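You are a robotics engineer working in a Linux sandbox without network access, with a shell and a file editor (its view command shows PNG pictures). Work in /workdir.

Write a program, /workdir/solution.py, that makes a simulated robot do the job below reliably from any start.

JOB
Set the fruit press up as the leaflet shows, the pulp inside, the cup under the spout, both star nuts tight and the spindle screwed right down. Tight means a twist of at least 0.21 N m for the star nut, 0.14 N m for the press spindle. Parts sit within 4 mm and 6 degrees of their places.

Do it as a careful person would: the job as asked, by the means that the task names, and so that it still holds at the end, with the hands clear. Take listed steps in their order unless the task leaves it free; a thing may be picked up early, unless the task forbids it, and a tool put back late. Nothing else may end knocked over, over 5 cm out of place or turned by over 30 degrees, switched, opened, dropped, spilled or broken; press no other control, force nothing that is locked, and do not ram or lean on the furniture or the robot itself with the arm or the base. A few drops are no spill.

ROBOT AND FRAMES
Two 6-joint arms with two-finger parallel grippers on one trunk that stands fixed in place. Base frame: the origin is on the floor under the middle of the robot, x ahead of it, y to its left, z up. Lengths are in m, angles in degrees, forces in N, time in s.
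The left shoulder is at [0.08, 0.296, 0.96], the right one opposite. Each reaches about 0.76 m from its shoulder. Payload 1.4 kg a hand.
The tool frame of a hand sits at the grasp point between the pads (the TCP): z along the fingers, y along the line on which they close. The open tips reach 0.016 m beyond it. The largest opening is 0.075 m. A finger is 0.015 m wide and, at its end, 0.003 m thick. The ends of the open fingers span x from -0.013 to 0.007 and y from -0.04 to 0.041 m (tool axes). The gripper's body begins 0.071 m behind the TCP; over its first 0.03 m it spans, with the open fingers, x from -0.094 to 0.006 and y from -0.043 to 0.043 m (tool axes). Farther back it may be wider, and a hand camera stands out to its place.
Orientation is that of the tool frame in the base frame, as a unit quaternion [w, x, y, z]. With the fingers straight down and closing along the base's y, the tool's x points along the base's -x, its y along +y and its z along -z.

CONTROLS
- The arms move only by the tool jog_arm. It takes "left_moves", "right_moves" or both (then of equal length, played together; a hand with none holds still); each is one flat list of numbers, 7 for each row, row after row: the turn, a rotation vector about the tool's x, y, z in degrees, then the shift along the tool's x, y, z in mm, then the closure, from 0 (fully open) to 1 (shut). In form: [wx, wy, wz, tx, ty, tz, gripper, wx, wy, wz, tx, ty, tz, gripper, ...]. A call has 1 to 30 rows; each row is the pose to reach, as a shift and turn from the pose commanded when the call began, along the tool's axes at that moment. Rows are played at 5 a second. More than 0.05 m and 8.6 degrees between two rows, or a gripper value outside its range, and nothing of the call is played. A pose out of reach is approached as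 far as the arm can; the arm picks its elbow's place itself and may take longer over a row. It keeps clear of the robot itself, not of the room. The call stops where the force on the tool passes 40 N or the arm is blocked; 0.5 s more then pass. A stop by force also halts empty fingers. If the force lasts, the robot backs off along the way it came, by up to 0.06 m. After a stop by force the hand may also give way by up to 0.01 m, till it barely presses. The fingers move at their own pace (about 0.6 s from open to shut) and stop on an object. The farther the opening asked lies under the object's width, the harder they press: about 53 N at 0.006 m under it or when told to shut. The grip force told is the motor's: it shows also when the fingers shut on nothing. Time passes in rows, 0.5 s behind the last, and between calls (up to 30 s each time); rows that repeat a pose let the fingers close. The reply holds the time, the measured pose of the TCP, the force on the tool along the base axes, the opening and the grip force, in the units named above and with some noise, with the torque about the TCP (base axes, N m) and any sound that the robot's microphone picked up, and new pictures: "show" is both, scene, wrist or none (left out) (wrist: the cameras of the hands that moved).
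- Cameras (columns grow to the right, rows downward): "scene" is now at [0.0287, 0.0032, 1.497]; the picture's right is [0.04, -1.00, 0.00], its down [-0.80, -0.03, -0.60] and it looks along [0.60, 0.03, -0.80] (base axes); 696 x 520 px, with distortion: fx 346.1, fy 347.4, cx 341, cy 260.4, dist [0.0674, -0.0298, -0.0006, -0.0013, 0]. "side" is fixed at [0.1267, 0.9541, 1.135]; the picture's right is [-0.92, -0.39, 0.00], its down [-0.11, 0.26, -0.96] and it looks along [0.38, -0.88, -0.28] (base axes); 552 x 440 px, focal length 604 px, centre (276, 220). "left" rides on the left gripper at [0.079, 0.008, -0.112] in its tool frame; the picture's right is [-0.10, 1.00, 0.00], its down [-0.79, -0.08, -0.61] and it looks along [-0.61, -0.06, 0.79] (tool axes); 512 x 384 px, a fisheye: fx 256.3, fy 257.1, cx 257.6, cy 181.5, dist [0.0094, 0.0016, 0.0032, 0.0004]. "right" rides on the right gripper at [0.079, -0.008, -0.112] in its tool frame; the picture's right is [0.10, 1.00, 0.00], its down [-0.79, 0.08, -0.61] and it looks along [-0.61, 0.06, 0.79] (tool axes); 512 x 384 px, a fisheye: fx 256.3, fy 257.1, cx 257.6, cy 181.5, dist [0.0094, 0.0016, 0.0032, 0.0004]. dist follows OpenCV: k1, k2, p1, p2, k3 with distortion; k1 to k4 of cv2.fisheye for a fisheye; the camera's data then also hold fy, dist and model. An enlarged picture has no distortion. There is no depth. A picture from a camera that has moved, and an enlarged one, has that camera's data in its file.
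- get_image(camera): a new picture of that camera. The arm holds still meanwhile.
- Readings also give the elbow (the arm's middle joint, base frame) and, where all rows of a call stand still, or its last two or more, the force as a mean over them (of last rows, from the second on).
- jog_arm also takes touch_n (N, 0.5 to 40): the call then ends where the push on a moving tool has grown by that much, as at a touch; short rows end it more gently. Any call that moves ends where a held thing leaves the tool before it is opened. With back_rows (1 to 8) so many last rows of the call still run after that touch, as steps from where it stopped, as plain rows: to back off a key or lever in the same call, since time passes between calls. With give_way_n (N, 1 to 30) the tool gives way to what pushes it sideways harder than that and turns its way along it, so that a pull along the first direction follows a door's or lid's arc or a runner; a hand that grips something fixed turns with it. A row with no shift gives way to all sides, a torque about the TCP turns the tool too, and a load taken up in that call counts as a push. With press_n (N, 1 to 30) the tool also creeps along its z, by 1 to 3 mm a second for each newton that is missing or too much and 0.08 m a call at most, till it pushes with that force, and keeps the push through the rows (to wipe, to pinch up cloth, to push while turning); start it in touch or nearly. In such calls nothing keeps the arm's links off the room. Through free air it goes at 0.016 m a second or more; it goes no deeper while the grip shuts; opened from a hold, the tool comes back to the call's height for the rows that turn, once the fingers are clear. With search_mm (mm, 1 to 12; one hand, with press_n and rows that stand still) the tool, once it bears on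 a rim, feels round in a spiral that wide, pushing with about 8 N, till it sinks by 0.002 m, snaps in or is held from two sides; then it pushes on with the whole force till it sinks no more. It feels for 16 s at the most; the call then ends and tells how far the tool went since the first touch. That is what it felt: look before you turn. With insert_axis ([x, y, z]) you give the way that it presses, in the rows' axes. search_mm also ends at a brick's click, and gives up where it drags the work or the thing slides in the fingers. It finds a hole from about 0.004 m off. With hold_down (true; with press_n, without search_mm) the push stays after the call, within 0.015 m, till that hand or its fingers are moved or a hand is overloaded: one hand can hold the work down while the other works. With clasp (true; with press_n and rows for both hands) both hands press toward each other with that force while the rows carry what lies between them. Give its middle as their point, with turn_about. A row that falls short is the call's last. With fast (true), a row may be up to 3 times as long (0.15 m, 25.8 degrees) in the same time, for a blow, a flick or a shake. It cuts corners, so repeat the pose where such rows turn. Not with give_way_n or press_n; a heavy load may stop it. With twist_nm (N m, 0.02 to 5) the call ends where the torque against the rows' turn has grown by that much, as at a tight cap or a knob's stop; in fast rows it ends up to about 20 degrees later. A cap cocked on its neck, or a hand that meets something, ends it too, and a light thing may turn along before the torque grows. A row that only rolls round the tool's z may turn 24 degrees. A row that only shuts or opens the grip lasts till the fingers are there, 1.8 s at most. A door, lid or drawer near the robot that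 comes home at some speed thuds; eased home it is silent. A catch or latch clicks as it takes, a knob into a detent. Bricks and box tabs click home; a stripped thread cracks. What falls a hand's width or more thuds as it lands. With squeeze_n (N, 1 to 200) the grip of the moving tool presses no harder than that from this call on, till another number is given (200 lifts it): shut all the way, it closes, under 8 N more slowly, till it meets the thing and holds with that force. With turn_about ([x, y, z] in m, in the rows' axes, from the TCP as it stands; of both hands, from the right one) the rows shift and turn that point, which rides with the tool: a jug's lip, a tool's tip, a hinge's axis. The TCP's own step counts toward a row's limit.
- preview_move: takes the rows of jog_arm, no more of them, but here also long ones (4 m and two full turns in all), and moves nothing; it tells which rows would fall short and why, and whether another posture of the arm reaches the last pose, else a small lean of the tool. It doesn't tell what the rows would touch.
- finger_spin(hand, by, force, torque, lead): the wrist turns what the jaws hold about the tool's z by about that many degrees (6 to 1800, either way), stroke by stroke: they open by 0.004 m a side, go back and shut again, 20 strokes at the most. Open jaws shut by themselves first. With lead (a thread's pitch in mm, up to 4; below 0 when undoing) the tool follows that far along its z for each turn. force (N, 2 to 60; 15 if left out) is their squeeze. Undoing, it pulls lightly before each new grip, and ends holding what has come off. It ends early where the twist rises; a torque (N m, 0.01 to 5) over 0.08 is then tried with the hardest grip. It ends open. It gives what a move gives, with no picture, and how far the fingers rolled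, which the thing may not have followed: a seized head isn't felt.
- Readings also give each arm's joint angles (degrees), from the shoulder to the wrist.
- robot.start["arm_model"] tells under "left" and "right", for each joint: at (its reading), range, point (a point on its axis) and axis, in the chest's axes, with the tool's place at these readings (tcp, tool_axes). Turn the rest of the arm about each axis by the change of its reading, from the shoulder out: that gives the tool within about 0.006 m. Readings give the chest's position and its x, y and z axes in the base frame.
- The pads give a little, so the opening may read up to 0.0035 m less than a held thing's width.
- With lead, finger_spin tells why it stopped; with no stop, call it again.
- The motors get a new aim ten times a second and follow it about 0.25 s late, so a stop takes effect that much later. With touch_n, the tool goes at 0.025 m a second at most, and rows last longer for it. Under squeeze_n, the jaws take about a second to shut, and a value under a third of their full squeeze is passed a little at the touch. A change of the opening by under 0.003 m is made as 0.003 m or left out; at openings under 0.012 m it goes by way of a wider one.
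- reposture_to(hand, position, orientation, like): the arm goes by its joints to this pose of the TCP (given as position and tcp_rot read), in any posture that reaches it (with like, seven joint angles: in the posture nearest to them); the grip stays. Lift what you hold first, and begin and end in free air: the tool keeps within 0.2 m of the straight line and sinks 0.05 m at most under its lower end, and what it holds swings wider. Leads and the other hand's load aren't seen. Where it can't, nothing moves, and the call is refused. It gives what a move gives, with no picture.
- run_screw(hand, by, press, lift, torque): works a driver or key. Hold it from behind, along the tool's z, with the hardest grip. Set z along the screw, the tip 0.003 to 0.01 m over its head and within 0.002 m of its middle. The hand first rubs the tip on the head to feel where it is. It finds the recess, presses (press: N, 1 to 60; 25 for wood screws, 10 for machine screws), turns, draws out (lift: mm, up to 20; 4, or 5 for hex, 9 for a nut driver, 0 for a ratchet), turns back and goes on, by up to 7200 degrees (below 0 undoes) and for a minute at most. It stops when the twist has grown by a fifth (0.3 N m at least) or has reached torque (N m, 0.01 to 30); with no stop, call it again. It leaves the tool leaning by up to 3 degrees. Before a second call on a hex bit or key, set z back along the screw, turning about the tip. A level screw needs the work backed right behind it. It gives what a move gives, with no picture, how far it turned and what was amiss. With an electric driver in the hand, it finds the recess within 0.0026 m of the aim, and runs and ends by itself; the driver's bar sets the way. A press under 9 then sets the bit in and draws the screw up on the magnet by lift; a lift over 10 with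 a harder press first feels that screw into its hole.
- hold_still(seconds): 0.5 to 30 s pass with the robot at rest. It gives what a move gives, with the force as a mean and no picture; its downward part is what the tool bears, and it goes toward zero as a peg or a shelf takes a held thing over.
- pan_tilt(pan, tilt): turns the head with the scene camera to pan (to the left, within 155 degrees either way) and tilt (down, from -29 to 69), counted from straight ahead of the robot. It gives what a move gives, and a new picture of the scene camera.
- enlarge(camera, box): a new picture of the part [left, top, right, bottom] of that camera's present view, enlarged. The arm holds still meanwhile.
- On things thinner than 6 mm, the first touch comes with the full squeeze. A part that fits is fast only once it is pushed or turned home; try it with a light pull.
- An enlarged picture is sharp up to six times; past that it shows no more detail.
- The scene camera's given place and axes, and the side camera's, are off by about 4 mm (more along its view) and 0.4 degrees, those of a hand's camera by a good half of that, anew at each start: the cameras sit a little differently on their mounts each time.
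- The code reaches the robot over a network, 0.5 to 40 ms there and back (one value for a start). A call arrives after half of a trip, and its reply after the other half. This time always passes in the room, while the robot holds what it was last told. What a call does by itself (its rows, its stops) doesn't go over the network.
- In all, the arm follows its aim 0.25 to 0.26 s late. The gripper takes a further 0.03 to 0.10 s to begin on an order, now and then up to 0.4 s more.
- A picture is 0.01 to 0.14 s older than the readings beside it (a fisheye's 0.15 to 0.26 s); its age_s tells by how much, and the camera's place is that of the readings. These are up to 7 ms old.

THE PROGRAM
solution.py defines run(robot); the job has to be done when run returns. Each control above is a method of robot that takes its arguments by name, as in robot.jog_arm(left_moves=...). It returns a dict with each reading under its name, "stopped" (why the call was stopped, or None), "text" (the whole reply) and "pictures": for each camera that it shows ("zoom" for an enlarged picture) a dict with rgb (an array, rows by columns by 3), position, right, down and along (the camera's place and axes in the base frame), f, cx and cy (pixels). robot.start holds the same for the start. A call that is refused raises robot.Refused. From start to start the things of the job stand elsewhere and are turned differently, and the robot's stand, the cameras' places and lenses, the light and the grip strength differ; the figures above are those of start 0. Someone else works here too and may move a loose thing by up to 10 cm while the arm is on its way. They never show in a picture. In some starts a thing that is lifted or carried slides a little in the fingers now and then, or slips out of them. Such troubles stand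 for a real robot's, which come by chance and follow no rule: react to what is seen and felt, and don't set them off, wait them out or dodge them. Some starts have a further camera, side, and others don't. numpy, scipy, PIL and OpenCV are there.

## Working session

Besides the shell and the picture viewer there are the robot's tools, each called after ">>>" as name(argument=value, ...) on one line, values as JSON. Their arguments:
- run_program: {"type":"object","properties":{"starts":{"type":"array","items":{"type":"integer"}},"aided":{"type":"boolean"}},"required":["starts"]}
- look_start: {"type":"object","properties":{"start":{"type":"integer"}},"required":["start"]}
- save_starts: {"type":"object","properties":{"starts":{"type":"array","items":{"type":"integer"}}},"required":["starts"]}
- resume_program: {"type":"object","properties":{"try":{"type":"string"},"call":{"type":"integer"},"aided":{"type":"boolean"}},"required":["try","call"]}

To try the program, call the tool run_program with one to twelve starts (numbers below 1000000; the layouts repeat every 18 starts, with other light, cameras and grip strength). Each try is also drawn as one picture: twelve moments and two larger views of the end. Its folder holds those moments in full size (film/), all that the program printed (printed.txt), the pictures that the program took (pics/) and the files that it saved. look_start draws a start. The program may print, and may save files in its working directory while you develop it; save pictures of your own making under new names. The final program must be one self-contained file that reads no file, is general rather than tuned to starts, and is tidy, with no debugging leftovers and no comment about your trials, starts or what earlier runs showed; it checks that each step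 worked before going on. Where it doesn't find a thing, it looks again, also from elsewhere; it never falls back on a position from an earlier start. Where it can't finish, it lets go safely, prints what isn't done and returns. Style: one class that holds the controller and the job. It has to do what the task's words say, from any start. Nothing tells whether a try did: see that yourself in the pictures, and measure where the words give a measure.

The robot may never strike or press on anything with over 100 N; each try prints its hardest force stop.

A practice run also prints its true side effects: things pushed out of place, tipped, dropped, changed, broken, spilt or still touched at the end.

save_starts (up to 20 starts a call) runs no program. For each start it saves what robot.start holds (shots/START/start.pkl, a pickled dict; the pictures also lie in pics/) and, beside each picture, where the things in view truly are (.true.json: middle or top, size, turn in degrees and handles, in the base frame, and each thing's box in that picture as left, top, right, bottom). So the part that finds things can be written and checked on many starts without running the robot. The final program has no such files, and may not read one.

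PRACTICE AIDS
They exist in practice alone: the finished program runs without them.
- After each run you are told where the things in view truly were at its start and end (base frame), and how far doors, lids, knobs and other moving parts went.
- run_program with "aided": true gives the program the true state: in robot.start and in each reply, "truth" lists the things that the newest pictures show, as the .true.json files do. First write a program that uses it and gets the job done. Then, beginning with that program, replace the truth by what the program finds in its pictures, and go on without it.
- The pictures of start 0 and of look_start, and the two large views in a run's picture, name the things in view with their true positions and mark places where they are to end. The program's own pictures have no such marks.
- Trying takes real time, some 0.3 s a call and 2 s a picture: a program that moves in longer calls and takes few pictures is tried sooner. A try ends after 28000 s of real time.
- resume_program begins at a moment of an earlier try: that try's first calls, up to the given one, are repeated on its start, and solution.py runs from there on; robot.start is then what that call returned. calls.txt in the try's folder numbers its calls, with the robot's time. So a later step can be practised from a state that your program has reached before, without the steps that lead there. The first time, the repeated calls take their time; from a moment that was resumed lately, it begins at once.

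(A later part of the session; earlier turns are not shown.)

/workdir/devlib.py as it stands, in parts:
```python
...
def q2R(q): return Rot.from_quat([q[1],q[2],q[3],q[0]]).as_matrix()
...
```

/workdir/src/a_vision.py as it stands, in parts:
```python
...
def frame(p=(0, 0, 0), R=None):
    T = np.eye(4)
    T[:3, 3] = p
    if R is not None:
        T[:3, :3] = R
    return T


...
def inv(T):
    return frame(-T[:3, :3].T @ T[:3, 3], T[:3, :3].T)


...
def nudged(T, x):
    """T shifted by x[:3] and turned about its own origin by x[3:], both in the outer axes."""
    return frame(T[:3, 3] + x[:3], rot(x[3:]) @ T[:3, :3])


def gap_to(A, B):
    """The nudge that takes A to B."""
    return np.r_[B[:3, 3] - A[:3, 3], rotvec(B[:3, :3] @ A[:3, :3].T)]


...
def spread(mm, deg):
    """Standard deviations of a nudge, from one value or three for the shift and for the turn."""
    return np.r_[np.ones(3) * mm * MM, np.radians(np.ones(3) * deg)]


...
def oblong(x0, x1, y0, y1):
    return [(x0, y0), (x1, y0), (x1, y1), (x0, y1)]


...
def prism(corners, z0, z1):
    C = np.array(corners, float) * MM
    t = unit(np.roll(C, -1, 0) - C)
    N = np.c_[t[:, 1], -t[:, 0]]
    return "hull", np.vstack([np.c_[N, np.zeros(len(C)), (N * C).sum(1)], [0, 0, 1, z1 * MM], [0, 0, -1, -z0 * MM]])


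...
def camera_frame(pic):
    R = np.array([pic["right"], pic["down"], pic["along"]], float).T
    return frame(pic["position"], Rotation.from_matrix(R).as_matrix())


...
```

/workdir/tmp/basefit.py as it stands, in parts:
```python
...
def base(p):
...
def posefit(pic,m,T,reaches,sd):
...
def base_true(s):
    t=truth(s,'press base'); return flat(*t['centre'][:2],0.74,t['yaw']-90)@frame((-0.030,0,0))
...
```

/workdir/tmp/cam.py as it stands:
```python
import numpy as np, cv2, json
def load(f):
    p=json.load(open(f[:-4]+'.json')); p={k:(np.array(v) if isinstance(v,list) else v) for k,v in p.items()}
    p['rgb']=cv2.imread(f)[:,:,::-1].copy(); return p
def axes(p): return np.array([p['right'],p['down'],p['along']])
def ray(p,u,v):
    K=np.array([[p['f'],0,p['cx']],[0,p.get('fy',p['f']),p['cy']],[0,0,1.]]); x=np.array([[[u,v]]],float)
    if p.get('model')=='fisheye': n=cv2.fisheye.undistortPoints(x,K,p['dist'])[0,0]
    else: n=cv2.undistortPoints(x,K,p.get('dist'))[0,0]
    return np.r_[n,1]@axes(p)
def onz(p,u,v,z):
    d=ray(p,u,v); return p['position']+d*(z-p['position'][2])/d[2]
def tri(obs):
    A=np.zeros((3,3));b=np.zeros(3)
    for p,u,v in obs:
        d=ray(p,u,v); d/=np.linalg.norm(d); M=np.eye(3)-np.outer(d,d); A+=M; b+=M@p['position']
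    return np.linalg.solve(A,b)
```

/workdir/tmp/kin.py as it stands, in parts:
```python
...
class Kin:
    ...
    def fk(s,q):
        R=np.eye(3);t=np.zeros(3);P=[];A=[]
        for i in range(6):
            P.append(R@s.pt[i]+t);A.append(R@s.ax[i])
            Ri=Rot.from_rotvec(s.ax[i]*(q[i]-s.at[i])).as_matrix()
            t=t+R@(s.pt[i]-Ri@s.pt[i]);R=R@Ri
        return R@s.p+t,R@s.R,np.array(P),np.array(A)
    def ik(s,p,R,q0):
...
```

```bash
cd /workdir; cat > tmp/armfit.py <<'E'
import sys; sys.path[:0]=['tmp','src']
from basefit import *
p=pickle.load(open('tmp/basefit.pkl','rb'))[0]; m=base(p)
s=int(sys.argv[1]); log,am=pickle.load(open(f'runs/009_start{s}/log.pkl','rb')); out=[]
fing=[prism(oblong(-30,8,30,60),-70,16),prism(oblong(-30,8,-60,-30),-70,16)]
for e in log:
    pic=e['pic']; Cf=camera_frame(pic); T0=inv(Cf)@base_true(s); sd=spread(20,4); rng=np.random.default_rng(0); best=(None,0)
    for k in range(40):
        x=rng.normal(size=6)*spread(4,2)*(k>0); T=inv(nudged(Cf,x))@base_true(s)
        c=posefit(pic,m,T,(30,20,12,8,5,4,3,2,2),sd)
        if c[1]>best[1]: best=c
        if best[1]>0.7: break
    out.append(dict({k:v for k,v in e.items() if k!='pic'},Cf=Cf,T=best[0],q_=best[1]))
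    pic.pop(('smooth',0.7),0)
print(s,np.round([o['q_'] for o in out],2))
pickle.dump((out,am),open(f'tmp/arm{s}.pkl','wb'))
E
export OMP_NUM_THREADS=1; (timeout 400 python3 tmp/armfit.py 12 & timeout 400 python3 tmp/armfit.py 8; wait)
cat > tmp/armmodel.py <<'E'
import sys; sys.path[:0]=['tmp','src','.']
from basefit import *
from kin import Kin
from devlib import q2R
from scipy.optimize import least_squares
np.set_printoptions(suppress=True,linewidth=200,precision=2)
for s in (12,8):
  out,am=pickle.load(open(f'tmp/arm{s}.pkl','rb'))
  for h in('left','right'):
    k=Kin(am[h],np.array([0,0,0.96])); D=[]
    for o in out:
        if o['h']!=h or o['q_']<0.55: continue
        r=o['r']; Tt=frame(r[h+'_position'],q2R(r[h+'_tcp_rot'])); q=np.radians(np.array(r[h+'_joint angles'])[[0,1,3,4,5,6]])
        q,_=k.ik(Tt[:3,3],Tt[:3,:3],q); Cw=base_true(s)@inv(o['T']); M=inv(Tt)@o['Cf']
        Ttrue=Cw@inv(M); qt,_=k.ik(Ttrue[:3,3],Ttrue[:3,:3],q)
        D.append((q,qt,o))
    print(s,h,len(D))
    if s==12 and h=='left':
        for q,qt,o in D: print(o['rep'],np.degrees(q).round(0),'true-read',np.degrees(qt-q),'read-cmd',np.degrees(q-o['q']).round(1),np.sign(o['q']-o['q0']).astype(int))
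    print('mean',np.degrees(np.mean([qt-q for q,qt,o in D],0)),'sd',np.degrees(np.std([qt-q for q,qt,o in D],0)))
E
timeout 100 python3 tmp/armmodel.py
```

```text
8 [0.89 0.87 0.86 0.86 0.85 0.89 0.92 0.91 0.94 0.91 0.86 0.87 0.93 0.9
 0.89 0.9  0.96 0.89 0.92 0.91 0.95 0.92 0.92 0.91 0.92 0.9  0.9  0.89
 0.94 0.88 0.93 0.91 0.88 0.96 0.91 0.92 0.94 0.85 0.95 0.95 0.96 0.89
 0.86 0.7  0.93 0.9  0.93 0.91 0.91 0.92 0.91 0.93 0.94 0.95 0.94 0.94
 0.96 0.87 0.95 0.93 0.83 0.93 0.92 0.92]
12 [0.95 0.94 0.88 0.89 0.93 0.87 0.88 0.88 0.92 0.96 0.96 0.96 0.93 0.92
 0.88 0.88 0.96 0.93 0.91 0.93 0.92 0.91 0.95 0.96 0.92 0.92 0.97 0.97
 0.9  0.95 0.92 0.92 0.93 0.93 0.96 0.97 0.87 0.88 0.85 0.87 0.86 0.96
 0.84 0.83 0.94 0.88 0.9  0.92 0.97 0.93 0.86 0.86 0.93 0.85 0.92 0.92
 0.9  0.92 0.89 0.91 0.94 0.96 0.91 0.91]
12 left 32
0 [23. 16. 81. 66. 77. -9.] true-read [-0.43 -0.43  1.08 -0.25  0.1   0.2 ] read-cmd [ 0.3 -0.5  0.5  0.8  0.7  0.6] [-1  1 -1 -1 -1 -1]
0 [26. 31. 54. 83. 82. 23.] true-read [-0.5  -1.08  2.28 -0.94  0.13  0.37] read-cmd [-0.2 -1.   0.9 -0.7 -0.6 -0.5] [ 1  1 -1  1  1  1]
0 [28.  7. 97. 56. 82. 23.] true-read [-0.69 -0.75  1.6  -0.49  0.02  0.18] read-cmd [-0.4  1.1 -0.7  0.6 -0.7 -0.1] [ 1 -1  1 -1  1  1]
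1 [28.  5. 99. 55. 84. 23.] true-read [-0.34 -0.86  1.61 -0.49  0.18  0.29] read-cmd [ 0.1 -0.7  1.1 -0.7  0.6  0.2] [-1  1 -1  1 -1 -1]
0 [ 40.  33.  57.  83.  97. -44.] true-read [-0.33 -0.19  0.76 -0.44  0.2   0.62] read-cmd [-0.1 -1.2  1.3 -0.7 -0.6  0.8] [ 1  1 -1  1  1 -1]
0 [ 23.  26.  73.  73.  71. -92.] true-read [-0.04  0.78 -0.68  0.47  0.3   0.6 ] read-cmd [ 0.1  1.3 -0.6  0.5  0.9  0.5] [-1 -1  1 -1 -1 -1]
0 [24. 17. 82. 68. 78.  1.] true-read [-0.72 -0.46  1.28 -0.4   0.07  0.17] read-cmd [-0.3  1.4 -0.9  0.8 -0.6 -0.7] [ 1 -1  1 -1  1  1]
1 [25. 15. 84. 66. 80.  2.] true-read [-0.38 -0.6   1.3  -0.42  0.2   0.33] read-cmd [ 0.2 -0.9  1.4 -1.   0.7  0.5] [-1  1 -1  1 -1 -1]
0 [ 41.  17.  85.  64. 101. -63.] true-read [-0.32 -0.08  0.46 -0.27  0.11  0.65] read-cmd [-0.1 -0.7 -1.1  1.  -0.6  0.9] [ 1  1  1 -1  1 -1]
0 [33. 17. 81. 64. 90.  2.] true-read [-0.21 -0.61  1.43 -0.55  0.24  0.28] read-cmd [ 0.3  0.5  1.3 -0.9  0.5 -0.6] [-1 -1 -1  1 -1  1]
0 [29. 23. 70. 77. 83. 61.] true-read [ 0.09 -1.29  2.44 -0.96  0.46  0.59] read-cmd [ 0.4 -0.8  0.8 -0.5  1.  -0.5] [-1  1 -1  1 -1  1]
1 [29. 25. 68. 78. 81. 62.] true-read [-0.2  -1.2   2.52 -0.98  0.35  0.73] read-cmd [-0.1  1.4 -0.8  0.5 -0.6  0.7] [ 1 -1  1 -1  1 -1]
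0 [41. 28. 63. 81. 95. 66.] true-read [ 0.21 -1.52  3.01 -1.26  0.35  0.77] read-cmd [ 0.2 -1.   1.  -0.5 -0.5 -0.4] [ 1  1 -1  1  1  1]
0 [ 33.  28.  63.  81.  89. -70.] true-read [ 0.05  0.19  0.16 -0.11  0.33  0.77] read-cmd [ 0.4 -0.1  0.2  0.5  0.6  0.6] [-1  1 -1 -1 -1 -1]
0 [ 31.   1. 102.  52.  87.   3.] true-read [-0.4  -0.65  1.33 -0.39  0.07  0.13] read-cmd [ 0.3  1.2 -0.9  0.9  0.6 -0.8] [-1 -1  1 -1 -1  1]
1 [ 30.  -1. 104.  51.  86.   5.] true-read [-0.82 -0.82  1.44 -0.4  -0.21  0.17] read-cmd [-0.3 -0.5  1.1 -0.7 -0.6  0.6] [ 1  1 -1  1  1 -1]
0 [ 47.  25.  71.  78. 105. -11.] true-read [-0.31 -0.75  1.62 -0.83  0.25  0.58] read-cmd [-0.2 -0.7  0.8 -0.5 -0.9  0.4] [ 1  1 -1  1  1 -1]
0 [ 34.  10.  94.  59.  92. -38.] true-read [-0.34 -0.17  0.63 -0.22  0.17  0.38] read-cmd [ 0.2  1.4 -1.1  0.8  0.8  0.7] [-1 -1  1 -1 -1 -1]
0 [ 13.  10.  93.  59.  64. -37.] true-read [-0.61  0.28  0.23  0.18 -0.07 -0.02] read-cmd [ 0.3  0.2  1.5 -1.1  1.1 -0.3] [-1 -1 -1  1 -1  1]
1 [ 12.   9.  91.  61.  62. -35.] true-read [-0.82  0.22  0.24  0.21 -0.15  0.12] read-cmd [-0.  -0.8 -0.5  0.5 -0.6  0.9] [ 1  1  1 -1  1 -1]
0 [25. 30. 62. 83. 76. 25.] true-read [-0.51 -0.92  1.95 -0.81  0.31  0.37] read-cmd [-0.2 -1.3  1.7 -1.  -0.7 -0.6] [ 1  1 -1  1  1  1]
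0 [ 38.  38.  50.  84.  90. -47.] true-read [-0.34 -0.15  0.83 -0.43  0.16  0.64] read-cmd [-0.1 -0.9  0.5  0.7 -0.6  0.7] [ 1  1 -1 -1  1 -1]
0 [33. 22. 68. 76. 92. 46.] true-read [ 0.03 -1.23  2.49 -0.94  0.12  0.47] read-cmd [ 0.2  1.3 -0.5  0.5 -0.6 -0.6] [-1 -1  1 -1  1  1]
1 [33. 20. 69. 74. 93. 47.] true-read [-0.29 -1.34  2.44 -0.99  0.32  0.62] read-cmd [-0.1 -1.   1.2 -0.7  0.8  0.7] [ 1  1 -1  1 -1 -1]
0 [17. 27. 65. 79. 71. -6.] true-read [-0.41 -0.35  1.07 -0.31  0.21  0.28] read-cmd [ 0.2 -1.1  1.1 -0.6  1.   0.6] [-1  1 -1  1 -1 -1]
0 [ 17.  31.  61.  81.  68. -70.] true-read [-0.5   0.71 -0.75  0.47  0.23  0.48] read-cmd [-0.2 -1.2  1.1 -0.8  0.9  0.8] [ 1  1 -1  1 -1 -1]
0 [26. 18. 75. 72. 83. 44.] true-read [-0.43 -0.99  2.06 -0.72  0.16  0.36] read-cmd [-0.1  1.5 -0.9  0.8 -0.5 -0.5] [ 1 -1  1 -1  1  1]
1 [26. 16. 77. 71. 84. 45.] true-read [-0.15 -1.1   2.07 -0.73  0.25  0.47] read-cmd [ 0.3 -0.8  0.9 -0.6  0.9  0.6] [-1  1 -1  1 -1 -1]
0 [27. 36. 56. 81. 82. 26.] true-read [-0.45 -1.06  2.32 -1.06  0.41  0.55] read-cmd [-0.3 -0.7  1.  -0.6  0.7  0.7] [ 1  1 -1  1 -1 -1]
0 [31.  9. 86. 62. 86. -3.] true-read [-0.64 -0.6   1.2  -0.24 -0.12  0.37] read-cmd [-0.3  1.4 -1.1  0.8 -0.8  0.5] [ 1 -1  1 -1  1 -1]
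0 [ 23.  34.  57.  83.  78. -90.] true-read [-0.    0.67 -0.71  0.33  0.26  0.63] read-cmd [ 0.2 -1.1  1.2 -0.8  0.7  0.7] [-1  1 -1  1 -1 -1]
1 [ 23.  36.  55.  84.  77. -91.] true-read [-0.28  0.96 -0.96  0.47  0.12  0.52] read-cmd [-0.1  1.5 -0.6  0.5 -0.5 -0.4] [ 1 -1  1 -1  1  1]
mean [-0.35 -0.48  1.21 -0.42  0.17  0.43] sd [0.25 0.66 1.04 0.47 0.16 0.21]
12 right 32
mean [-0.98  1.54 -1.02  3.37  0.95  3.92] sd [0.4  0.57 1.14 0.58 0.21 0.32]
8 left 32
mean [ 0.24  0.83 -0.57  0.92  2.23  1.3 ] sd [0.23 0.44 0.88 0.65 0.25 0.21]
8 right 32
mean [ 1.26 -0.79  1.59 -2.57  0.93 -4.62] sd [0.26 0.79 1.12 0.84 0.26 0.23]
```

```bash
cd /workdir; cat > tmp/armmodel.py <<'E'
import sys; sys.path[:0]=['tmp','src','.']
from basefit import *
from kin import Kin
from devlib import q2R
from scipy.optimize import least_squares
np.set_printoptions(suppress=True,linewidth=200,precision=2)
def grav(k,q):
    p,R,P,A=k.fk(q)
    pts=[((P[1]+P[2])/2,1.4,2),((P[2]+P[3])/2,1.0,3),(P[4],0.5,4),(P[5],0.4,5),(p+R@[-0.044,0,-0.09],0.7,6)]
    return np.array([sum(m*9.81*np.cross(c-P[j],[0,0,-1])@A[j] for c,m,n in pts if n>j) for j in range(6)])
for s in (12,8):
  out,am=pickle.load(open(f'tmp/arm{s}.pkl','rb'))
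  for h in('left','right'):
    k=Kin(am[h],np.array([0,0,0.96])); D=[]
    for o in out:
        if o['h']!=h or o['q_']<0.8: continue
        r=o['r']; Tt=frame(r[h+'_position'],q2R(r[h+'_tcp_rot'])); q=np.radians(np.array(r[h+'_joint angles'])[[0,1,3,4,5,6]])
        q,_=k.ik(Tt[:3,3],Tt[:3,:3],q); M=inv(Tt)@o['Cf']; D.append((q,M,o['T'],np.sign(o['q']-o['q0']),grav(k,q)))
    M=frame(np.mean([d[1][:3,3] for d in D],0),Rotation.from_matrix([d[1][:3,:3] for d in D]).mean().as_matrix())
    def res(x,use):
        r=[]
        for q,_,T,sg,g in D:
            dq=x[:6]+use[0]*x[18:24]*sg+use[1]*x[24:30]*g+use[2]*(x[30:36]*np.sin(q)+x[36:42]*np.cos(q))
            p,R=k.fk(q+np.radians(dq))[:2]; C=frame(p,R)@nudged(M,x[6:12]*spread(1,1))
            g_=gap_to(nudged(base_true(s),x[12:18]*spread(1,1))@frame((0,0,.068)),C@T@frame((0,0,.068)))/spread(1,1); r+=list(g_/[.3,.3,.3,.15,.15,.15])
        return np.r_[r,x[:6]/3,x[6:9]/3,x[9:12]/.5,x[12:15]/2,x[15:17]/.05,x[17]/.5,x[18:24]/.5,x[24:30]/.5,x[30:42]/1]
    for use in((0,0,0),(1,0,0),(1,1,0),(1,1,1)):
        f=least_squares(res,np.zeros(42),args=(use,),max_nfev=8); r=f.fun[:6*len(D)].reshape(-1,6)*[.3,.3,.3,.15,.15,.15]; x=f.x
        print(s,h,use,'rms',r.std(0))
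        if use==(1,1,0): print('   off',x[:6],'cam',x[6:12],'base',x[12:18],'\n   lash',x[18:24],'sag deg/Nm',x[24:30])
        if use==(1,1,1): print('   sin',x[30:36],'cos',x[36:42])
print(M.round(4),np.array([d[4] for d in D])[:4])
E
OMP_NUM_THREADS=1 timeout 500 python3 tmp/armmodel.py
```

```text
12 left (0, 0, 0) rms [0.75 0.87 0.43 0.09 0.1  0.17]
12 left (1, 0, 0) rms [0.36 0.39 0.26 0.06 0.08 0.06]
12 left (1, 1, 0) rms [0.33 0.38 0.25 0.07 0.07 0.06]
   off [-0.1   0.13  0.49 -0.43  0.08  0.84] cam [ 1.32  2.36 -1.19 -0.01 -0.07 -0.16] base [ 1.1  -1.47  0.39 -0.16  0.12  0.32] 
   lash [-0.17 -0.06 -0.02 -0.03 -0.1  -0.09] sag deg/Nm [ 0.    0.01 -0.02  0.21 -0.06 -0.  ]
12 left (1, 1, 1) rms [0.31 0.36 0.24 0.06 0.07 0.06]
   sin [-0.21  0.41  0.15 -0.1   0.49 -0.05] cos [-0.92 -0.04 -0.09 -0.09 -0.04  0.1 ]
12 right (0, 0, 0) rms [0.62 0.68 0.66 0.12 0.11 0.16]
12 right (1, 0, 0) rms [0.5  0.56 0.35 0.13 0.09 0.12]
12 right (1, 1, 0) rms [0.51 0.56 0.34 0.13 0.1  0.12]
   off [-1.19  0.63 -0.03  2.41  0.58  4.06] cam [ 3.99 -0.49 -1.59  0.16  0.2   0.13] base [-3.92 -2.32 -0.66  0.22  0.16 -0.41] 
   lash [-0.07 -0.07 -0.01 -0.01 -0.02 -0.09] sag deg/Nm [-0.    0.    0.11 -0.    0.3  -0.  ]
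12 right (1, 1, 1) rms [0.48 0.52 0.33 0.12 0.11 0.1 ]
   sin [ 1.35  0.29  0.    0.27  1.39 -0.07] cos [ 1.44 -0.15 -0.42 -0.19  0.52 -0.  ]
8 left (0, 0, 0) rms [0.68 0.92 0.6  0.1  0.1  0.17]
8 left (1, 0, 0) rms [0.34 0.25 0.28 0.08 0.08 0.07]
8 left (1, 1, 0) rms [0.27 0.27 0.27 0.08 0.08 0.07]
   off [ 0.28 -0.04  0.16  0.82  2.1   2.07] cam [-1.37 -0.34 -0.8  -0.09 -0.37 -0.04] base [-3.26  0.67  1.44 -0.19  0.15  0.73] 
   lash [-0.14 -0.07 -0.01 -0.01 -0.02 -0.07] sag deg/Nm [ 0.    0.02  0.05  0.14 -0.17 -0.  ]
8 left (1, 1, 1) rms [0.26 0.25 0.24 0.08 0.08 0.07]
   sin [ 0.17  0.26  0.26 -0.38  0.15 -0.03] cos [ 0.36 -0.06 -0.41 -0.8  -0.17  0.06]
8 right (0, 0, 0) rms [0.73 0.94 0.51 0.1  0.11 0.18]
8 right (1, 0, 0) rms [0.36 0.39 0.33 0.1  0.1  0.1 ]
8 right (1, 1, 0) rms [0.36 0.39 0.31 0.08 0.11 0.1 ]
   off [ 0.27 -0.4   0.36 -2.67 -0.29 -6.7 ] cam [-0.85 -1.03 -2.34  0.17 -0.11 -0.12] base [4.04 0.07 0.67 0.2  0.18 1.34] 
   lash [-0.16 -0.05 -0.02 -0.02 -0.07 -0.08] sag deg/Nm [ 0.    0.04  0.1  -0.08  0.15 -0.  ]
8 right (1, 1, 1) rms [0.32 0.38 0.29 0.09 0.11 0.08]
   sin [ 0.76 -0.28  0.29 -1.04  0.96 -0.07] cos [ 0.71  0.52 -0.29 -0.6   0.29 -0.03]
[[ 0.1  -0.79 -0.61  0.08]
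 [ 1.    0.08  0.06 -0.01]
 [ 0.   -0.61  0.79 -0.11]
 [ 0.    0.    0.    1.  ]] [[ 0.    6.77  6.14  0.94  0.13  0.  ]
 [ 0.    8.84  5.83  0.73 -0.07  0.  ]
 [ 0.    6.5   6.28  1.08 -0.01  0.  ]
 [ 0.    6.18  6.32  1.12 -0.    0.  ]]
```

```bash
cd /workdir; ls; cat devlib.py; wc -l src/* tmp/*.py
```

```text
__pycache__
devlib.py
pics
runs
shots
solution.py
src
start0
survey
tmp
import numpy as np, pickle, sys
from scipy.spatial.transform import Rotation as Rot
sys.path.insert(0,'/workdir/tmp')
from kin import Kin
IDX=[0,1,3,4,5,6]
def q2R(q): return Rot.from_quat([q[1],q[2],q[3],q[0]]).as_matrix()
class Dev:
    def __init__(s, robot):
        s.r=robot; st=robot.start; s.last=st
        m=st.get('arm_model') or pickle.load(open('/workdir/shots/0/start.pkl','rb'))['arm_model']
        s.k={h:Kin(m[h],np.array(st['chest position'])) for h in('left','right')}
        s.cmd={h:s.pose(h) for h in s.k}; s.g={h:0. for h in s.k}
    def pose(s,h): return np.array(s.last[h+'_position']),q2R(s.last[h+'_tcp_rot'])
    def q(s,h): return np.radians(np.array(s.last[h+'_joint angles'])[IDX])
    def rows(s,h,poses,g):
        p0,R0=s.cmd[h]; out=[]
        for p,R in poses:
            out+=list(np.degrees(Rot.from_matrix(R0.T@R).as_rotvec()))+list(1000*R0.T@(p-p0))+[g]
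        return [float(x) for x in out]
    def play(s,h,poses,**kw):
        for i in range(0,len(poses),30):
            c=poses[i:i+30]
            s.last=s.r.jog_arm(**{h+'_moves':s.rows(h,c,s.g[h])},**kw); s.cmd[h]=c[-1]
            if s.last['stopped']: print('STOP',s.last['stopped']); s.cmd[h]=s.pose(h); break
        return s.last
    def line(s,h,p,R,step=0.03,astep=6,**kw):
        p0,R0=s.cmd[h]; p=np.array(p,float); w=Rot.from_matrix(R0.T@R).as_rotvec()
        n=int(max(1,np.ceil(np.linalg.norm(p-p0)/step),np.ceil(np.degrees(np.linalg.norm(w))/astep)))
        return s.play(h,[(p0+(p-p0)*t,R0@Rot.from_rotvec(w*t).as_matrix()) for t in np.arange(1,n+1)/n],**kw)
    def joints(s,h,q,**kw):
        k=s.k[h]; q0,_=k.ik(*s.cmd[h],s.q(h)); q=np.radians(q); n=1
        while True:
            P=[k.fk(q0+(q-q0)*t)[:2] for t in np.arange(0,n+1)/n]
            if all(np.linalg.norm(a[0]-b[0])<0.04 and Rot.from_matrix(a[1].T@b[1]).magnitude()<np.radians(7.5) for a,b in zip(P,P[1:])): break
            n+=1
        return s.play(h,P[1:],**kw)
    def rep(s,h,tag=''):
        p,R=s.pose(h); c,C=s.cmd[h]
        print(tag,h,'t',s.last['t'],'p',p.round(4),'err mm',((p-c)*1000).round(1),'deg',np.degrees(Rot.from_matrix(R@C.T).as_rotvec()).round(1),'q',np.degrees(s.q(h)).round(1),'F',s.last[h+'_force'],'T',s.last[h+'_ft_torque'],'gap',s.last[h+'_finger_gap'],s.last[h+'_grasp_force'],s.last['stopped'])
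def proj(pic,P):
    d=np.atleast_2d(P)-pic['position']; c=d@np.array([pic['right'],pic['down'],pic['along']]).T
    return np.c_[pic['cx']+pic['f']*c[:,0]/c[:,2],pic['cy']+pic['f']*c[:,1]/c[:,2]]
RD=np.diag([-1.,1,-1])
def ori(yaw,tilt): return Rot.from_euler('ZY',[yaw,-tilt],degrees=True).as_matrix()@RD
def fisheye_px(pic,P):
    c=np.array([pic['right'],pic['down'],pic['along']])@(np.array(P)-pic['position']); r=np.hypot(c[0],c[1]); t=np.arctan2(r,c[2])
    return np.array([pic['cx']+pic['f']*t*c[0]/r,pic['cy']+pic['f']*t*c[1]/r])
def lookpose(P,yaw,tilt,d,ang=18):
    R=ori(yaw,tilt); a=np.radians(ang)
    return np.array(P)-R@(np.array([0.079,0,-0.112])+d*np.array([-np.sin(a),0,np.cos(a)])),R
def goto(d,h,p,R):
    q,e=d.k[h].ik(p,R,d.q(h))
    if e>1e-3: print('unreachable',p.round(3)); return False
    d.joints(h,np.degrees(q)); return True
def watchdog(sec):
    import faulthandler
    faulthandler.dump_traceback_later(sec,exit=True,file=open('watchdog.txt','w'))
  270 src/a_vision.py
   16 tmp/armfit.py
   32 tmp/armmodel.py
   80 tmp/basefit.py
   17 tmp/cam.py
   44 tmp/kin.py
   16 tmp/meas.py
   10 tmp/mont.py
   51 tmp/partfit.py
   12 tmp/truth.py
  548 total
```

```bash
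cd /workdir; cat src/a_vision.py; cat tmp/kin.py; cat tmp/cam.py
```

```text
import math

import cv2
import numpy as np
from scipy.spatial.transform import Rotation

MM = 0.001
UP = np.array([0.0, 0.0, 1.0])


# ---------------------------------------------------------------- frames

def frame(p=(0, 0, 0), R=None):
    T = np.eye(4)
    T[:3, 3] = p
    if R is not None:
        T[:3, :3] = R
    return T


def rot(w):
    return cv2.Rodrigues(np.asarray(w, float))[0]


def rotvec(R):
    return Rotation.from_matrix(R[:3, :3]).as_rotvec()


def rot_z(deg):
    return rot([0, 0, math.radians(deg)])


def flat(x, y, z, yaw=0.0):
    return frame((x, y, z), rot_z(yaw))


def inv(T):
    return frame(-T[:3, :3].T @ T[:3, 3], T[:3, :3].T)


def apply(T, P):
    return np.asarray(P, float) @ T[:3, :3].T + T[:3, 3]


def nudged(T, x):
    """T shifted by x[:3] and turned about its own origin by x[3:], both in the outer axes."""
    return frame(T[:3, 3] + x[:3], rot(x[3:]) @ T[:3, :3])


def gap_to(A, B):
    """The nudge that takes A to B."""
    return np.r_[B[:3, 3] - A[:3, 3], rotvec(B[:3, :3] @ A[:3, :3].T)]


def unit(v):
    v = np.asarray(v, float)
    return v / np.maximum(np.linalg.norm(v, axis=-1, keepdims=True), 1e-12)


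def norm(v):
    return float(np.linalg.norm(v))


def heading(v):
    return math.degrees(math.atan2(v[1], v[0]))


def wrap(deg, period=360.0):
    return (deg + period / 2) % period - period / 2


def lean(T):
    return math.degrees(math.acos(min(1.0, max(-1.0, T[2, 2]))))


def spread(mm, deg):
    """Standard deviations of a nudge, from one value or three for the shift and for the turn."""
    return np.r_[np.ones(3) * mm * MM, np.radians(np.ones(3) * deg)]


# ---------------------------------------------------------------- shapes (drawn in mm)

ANY, LIGHT, RED, DARK, WOOD, BLUE = range(6)
TINTS = np.array([[0, 0, 0], [.6, .2, .2], [1, -.5, -.5], [-.33, -.33, -.33], [.1, .9, -1], [-1, 0, 1]], np.float32)


def line(a, b, side, tint, step=4.0):
    """Edge samples: place, tangent, the side that has more of the tint, the tint, and a flag for contours."""
    a, b = np.array(a, float), np.array(b, float)
    n = max(1, int(round(norm(b - a) / step)))
    P = a + (b - a) * ((np.arange(n) + 0.5) / n)[:, None]
    return np.c_[P * MM, np.tile(np.r_[unit(b - a), unit(side), tint, 0], (n, 1))]


def outline(corners, z, tint, inward=1, trim=1.5, step=4.0):
    """Edges of a level polygon whose corners run anticlockwise."""
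    C = np.c_[np.array(corners, float), np.full(len(corners), z)]
    out = []
    for a, b in zip(C, np.roll(C, -1, 0)):
        t = unit(b - a)
        out.append(line(a + trim * t, b - trim * t, inward * np.cross(UP, t), tint, step))
    return np.vstack(out)


def circle(r, z, tint, side=(-1, 0), at=(0, 0), step=4.0):
    """A level circle; side is given as (outward, upward)."""
    n = max(12, int(2 * math.pi * r / step))
    a = np.arange(n) * 2 * math.pi / n
    out = np.c_[np.cos(a), np.sin(a), 0 * a]
    return np.c_[(out * r + [at[0], at[1], z]) * MM, np.cross(UP, out), out * side[0] + UP * side[1],
                 np.full(n, tint), 0 * a]


def contour(E, sign=1):
    """Marks edges that count only when seen from their tinted side (or, with sign -1, from the other)."""
    E[:, 10] = sign
    return E


def oblong(x0, x1, y0, y1):
    return [(x0, y0), (x1, y0), (x1, y1), (x0, y1)]


def polygon(n, apothem, first=0.0):
    a = np.radians(first + np.arange(n) * 360.0 / n)
    return np.c_[np.cos(a), np.sin(a)] * apothem / math.cos(math.pi / n)


def turned(corners, deg):
    return np.array(corners, float) @ rot_z(deg)[:2, :2].T


def tube(r, z0, z1, bore=0.0, at=(0, 0)):
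    return "tube", np.array([at[0], at[1], bore, r, z0, z1]) * MM


def prism(corners, z0, z1):
    C = np.array(corners, float) * MM
    t = unit(np.roll(C, -1, 0) - C)
    N = np.c_[t[:, 1], -t[:, 0]]
    return "hull", np.vstack([np.c_[N, np.zeros(len(C)), (N * C).sum(1)], [0, 0, 1, z1 * MM], [0, 0, -1, -z0 * MM]])


def shape(edges=(), barrels=(), solids=()):
    """barrels are upright cylinders (x, y, r, z0, z1, tint) whose contours depend on the view."""
    return {"edges": np.vstack(edges) if len(edges) else np.zeros((0, 11)), "barrels": list(barrels), "solids": list(solids)}


def edges_from(model, eye):
    out = [model["edges"]]
    for x, y, r, z0, z1, tint in model["barrels"]:
        d = eye[:2] / MM - (x, y)
        half = math.degrees(math.acos(min(1.0, r / max(norm(d), 1e-6))))
        for s in (1, -1):
            e = rot_z(heading(d) + s * half)[:, 0]
            out.append(line(e * r + [x, y, z0], e * r + [x, y, z1], -e, tint))
    return np.vstack(out)


def hidden(solids, P, eye, skin=0.4 * MM):
    """Which of the points P lie behind one of the solids as seen from eye."""
    D = eye - P
    out = np.zeros(len(P), bool)
    for kind, s in solids:
        if kind == "hull":
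            rate = D @ s[:, :3].T
            t = (s[:, 3] - skin - P @ s[:, :3].T) / np.where(np.abs(rate) < 1e-9, 1e-9, rate)
            enter = np.where(rate <= -1e-9, t, 0).max(1).clip(0)
            out |= enter < np.where(rate > -1e-9, t, 1).min(1).clip(None, 1)
        else:
            dz = np.where(np.abs(D[:, 2]) < 1e-9, 1e-9, D[:, 2])
            ta, tb = (s[4] + skin - P[:, 2]) / dz, (s[5] - skin - P[:, 2]) / dz
            t0, t1 = np.minimum(ta, tb).clip(0), np.maximum(ta, tb).clip(None, 1)
            q, d = P[:, :2] - s[:2], D[:, :2]
            tm = np.clip(-(q * d).sum(1) / ((d * d).sum(1) + 1e-12), t0, np.maximum(t0, t1))
            r0, r1, rm = (np.hypot(*(q + d * t[:, None]).T) for t in (t0, t1, tm))
            out |= (t0 < t1) & (rm < s[3] - skin) & (np.maximum(r0, r1) > s[2] + skin)
    return out


# ---------------------------------------------------------------- pictures

def camera_frame(pic):
    R = np.array([pic["right"], pic["down"], pic["along"]], float).T
    return frame(pic["position"], Rotation.from_matrix(R).as_matrix())


def pixels(pic, C):
    """Pixels of points given in the camera's frame."""
    z = np.maximum(C[..., 2], 1e-3)
    x, y = C[..., 0] / z, C[..., 1] / z
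    k = pic.get("dist")
    if k is not None and pic.get("model") == "fisheye":
        r = np.hypot(x, y) + 1e-9
        t = np.arctan(r)
        s = t * (1 + k[0] * t ** 2 + k[1] * t ** 4 + k[2] * t ** 6 + k[3] * t ** 8) / r
        x, y = x * s, y * s
    elif k is not None:
        q = np.minimum(x * x + y * y, 2.5)
        s = 1 + k[0] * q + k[1] * q * q + k[4] * q ** 3
        x, y = (x * s + 2 * k[2] * x * y + k[3] * (q + 2 * x * x), y * s + k[2] * (q + 2 * y * y) + 2 * k[3] * x * y)
    return np.stack([pic["cx"] + pic["f"] * x, pic["cy"] + pic.get("fy", pic["f"]) * y], -1)


def sample(image, U):
    U = U.astype(np.float32) - 0.5
    return cv2.remap(image, U[..., 0], U[..., 1], cv2.INTER_LINEAR, borderMode=cv2.BORDER_REPLICATE)


def smoothed(pic, sigma):
    key = ("smooth", sigma)
    if key not in pic:
        pic[key] = cv2.GaussianBlur(pic["rgb"].astype(np.float32), (0, 0), sigma)
    return pic[key]


def in_picture(pic, U, margin=3):
    h, w = pic["rgb"].shape[:2]
    return (U[..., 0] > margin) & (U[..., 0] < w - margin) & (U[..., 1] > margin) & (U[..., 1] < h - margin)


def seen_edges(pic, model, T, blockers=()):
    """The model's edges that the camera can see; T and the blockers' frames are given in the camera's frame."""
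    eye = inv(T)[:3, 3]
    E = edges_from(model, eye)
    C = apply(T, E[:, :3])
    view = unit(eye - E[:, :3])
    keep = (C[:, 2] > 0.02) & in_picture(pic, pixels(pic, C)) & (np.abs((view * E[:, 3:6]).sum(1)) < 0.97)
    keep &= (view * E[:, 6:9]).sum(1) * E[:, 10] >= 0
    keep[keep] = ~hidden(model["solids"], E[keep, :3], eye)
    for solids, B, skin in blockers:
        keep[keep] = ~hidden(solids, apply(inv(B), C[keep]), inv(B)[:3, 3], skin)
    return E[keep]


def edge_geometry(pic, E, T):
    """Pixels, picture normals, and how far each edge moves along its normal for a shift along the camera's axes."""
    C = apply(T, E[:, :3])
    U = pixels(pic, C)
    G = np.stack([(pixels(pic, C + 1e-5 * e) - U) * 1e5 for e in np.eye(3)], -1)
    t = unit(np.einsum("nij,nj->ni", G, E[:, 3:6] @ T[:3, :3].T))
    n = np.c_[-t[:, 1], t[:, 0]]
    n *= np.where(np.einsum("ni,nij,nj->n", n, G, E[:, 6:9] @ T[:3, :3].T) < 0, -1.0, 1.0)[:, None]
    return C, U, n, np.einsum("ni,nij->nj", n, G)


def edge_profiles(pic, E, U, n, reach, stride=1.0):
    """How much the picture looks like each edge, at offsets up to reach pixels along its normal."""
    s = np.arange(-math.ceil(reach / stride) - 1, math.ceil(reach / stride) + 2) * stride
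    t = np.c_[-n[:, 1], n[:, 0]]
    image = smoothed(pic, 0.7 * stride)
    V = sum(sample(image, (U + t * w * stride)[:, None] + n[:, None] * s[None, :, None]) for w in (-1.5, 0, 1.5)) / 3
    dV = (V[:, 2:] - V[:, :-2]) / (V[:, 1:-1].max(2, keepdims=True) + 40)
    tint = E[:, 9].astype(int)
    g = np.einsum("nsc,nc->ns", dV, TINTS[tint])
    g[tint == ANY] = 0.58 * np.linalg.norm(dV[tint == ANY], axis=2)
    return s[1:-1], g


def find_edges(pic, E, U, n, reach, floor=0.025):
    """Offset of the likeliest edge along each normal, and its strength (0 where there is none)."""
    stride = 1.0 if reach < 9 else 2.0 if reach < 24 else 3.0
    s, g = edge_profiles(pic, E, U, n, reach + stride, stride)
    a, b, c = g[:, :-2], g[:, 1:-1], g[:, 2:]
    merit = np.where((b >= a) & (b > c) & (b > floor), np.sqrt(b.clip(0, 0.35)) * np.exp(-0.8 * (s[1:-1] / reach) ** 2), 0)
    i, k = np.arange(len(E)), merit.argmax(1)
    a, b, c = a[i, k], b[i, k], c[i, k]
    shift = stride * 0.5 * (a - c) / np.minimum(a - 2 * b + c, -1e-9)
    found = merit[i, k] > 0
    return np.where(found, s[1:-1][k] + shift, 0), np.where(found, b, 0)
import numpy as np, pickle
from scipy.spatial.transform import Rotation as Rot
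class Kin:
    def __init__(s, m, chest):
        idx=[0,1,3,4,5,6]
        s.at=np.radians(np.array(m['at'])[idx]); s.rng=np.radians(np.array(m['range'])[idx])
        s.pt=np.array(m['point'])[idx]+chest; s.ax=np.array(m['axis'])[idx]; s.ax/=np.linalg.norm(s.ax,axis=1)[:,None]
        s.p=np.array(m['tcp'])+chest; s.R=Rot.from_matrix(np.array(m['tool_axes']).T).as_matrix()
    def fk(s,q):
        R=np.eye(3);t=np.zeros(3);P=[];A=[]
        for i in range(6):
            P.append(R@s.pt[i]+t);A.append(R@s.ax[i])
            Ri=Rot.from_rotvec(s.ax[i]*(q[i]-s.at[i])).as_matrix()
            t=t+R@(s.pt[i]-Ri@s.pt[i]);R=R@Ri
        return R@s.p+t,R@s.R,np.array(P),np.array(A)
    def ik(s,p,R,q0):
        q=q0.copy()
        for it in range(60):
            pp,RR,P,A=s.fk(q)
            e=np.r_[p-pp,0.2*Rot.from_matrix(R@RR.T).as_rotvec()]
            if np.linalg.norm(e)<1e-5: break
            J=np.vstack([np.cross(A,pp-P).T,0.2*A.T])
            dq=np.linalg.solve(J.T@J+1e-5*np.eye(6),J.T@e)
            dq*=min(1,0.4/np.abs(dq).max())
            q=np.clip(q+dq,s.rng[:,0],s.rng[:,1])
        return q,np.linalg.norm(e)
if __name__=='__main__':
    for S in (0,1,5):
        st=pickle.load(open(f'shots/{S}/start.pkl','rb'))
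        for h in ('left','right'):
            k=Kin(st['arm_model'][h],np.array(st['chest position']))
            p,R,P,A=k.fk(np.radians([0,0,90,0,90,0]))
            print(h,np.degrees(k.at).round(1),'\n',np.c_[P,A].round(4),p.round(4),R.round(3))
            if S: break
    st=pickle.load(open(f'shots/0/start.pkl','rb'))
    k=Kin(st['arm_model']['left'],np.array(st['chest position']))
    Rd=np.diag([-1.,1,-1])
    for z in np.arange(1.10,0.73,-0.03):
        row=''
        for r in np.arange(0.1,0.66,0.02):
            q,e=k.ik(np.array([0.06+r,0.3,z]),Rd,k.at)
            row+=' %4.0f'%np.degrees(q[3]) if e<1e-3 else '    .'
        print('%.2f'%z,row)
    print('    ',''.join(' %4.2f'%r for r in np.arange(0.1,0.66,0.02)))
import numpy as np, cv2, json
def load(f):
    p=json.load(open(f[:-4]+'.json')); p={k:(np.array(v) if isinstance(v,list) else v) for k,v in p.items()}
    p['rgb']=cv2.imread(f)[:,:,::-1].copy(); return p
def axes(p): return np.array([p['right'],p['down'],p['along']])
def ray(p,u,v):
    K=np.array([[p['f'],0,p['cx']],[0,p.get('fy',p['f']),p['cy']],[0,0,1.]]); x=np.array([[[u,v]]],float)
    if p.get('model')=='fisheye': n=cv2.fisheye.undistortPoints(x,K,p['dist'])[0,0]
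    else: n=cv2.undistortPoints(x,K,p.get('dist'))[0,0]
    return np.r_[n,1]@axes(p)
def onz(p,u,v,z):
    d=ray(p,u,v); return p['position']+d*(z-p['position'][2])/d[2]
def tri(obs):
    A=np.zeros((3,3));b=np.zeros(3)
    for p,u,v in obs:
        d=ray(p,u,v); d/=np.linalg.norm(d); M=np.eye(3)-np.outer(d,d); A+=M; b+=M@p['position']
    return np.linalg.solve(A,b)
```

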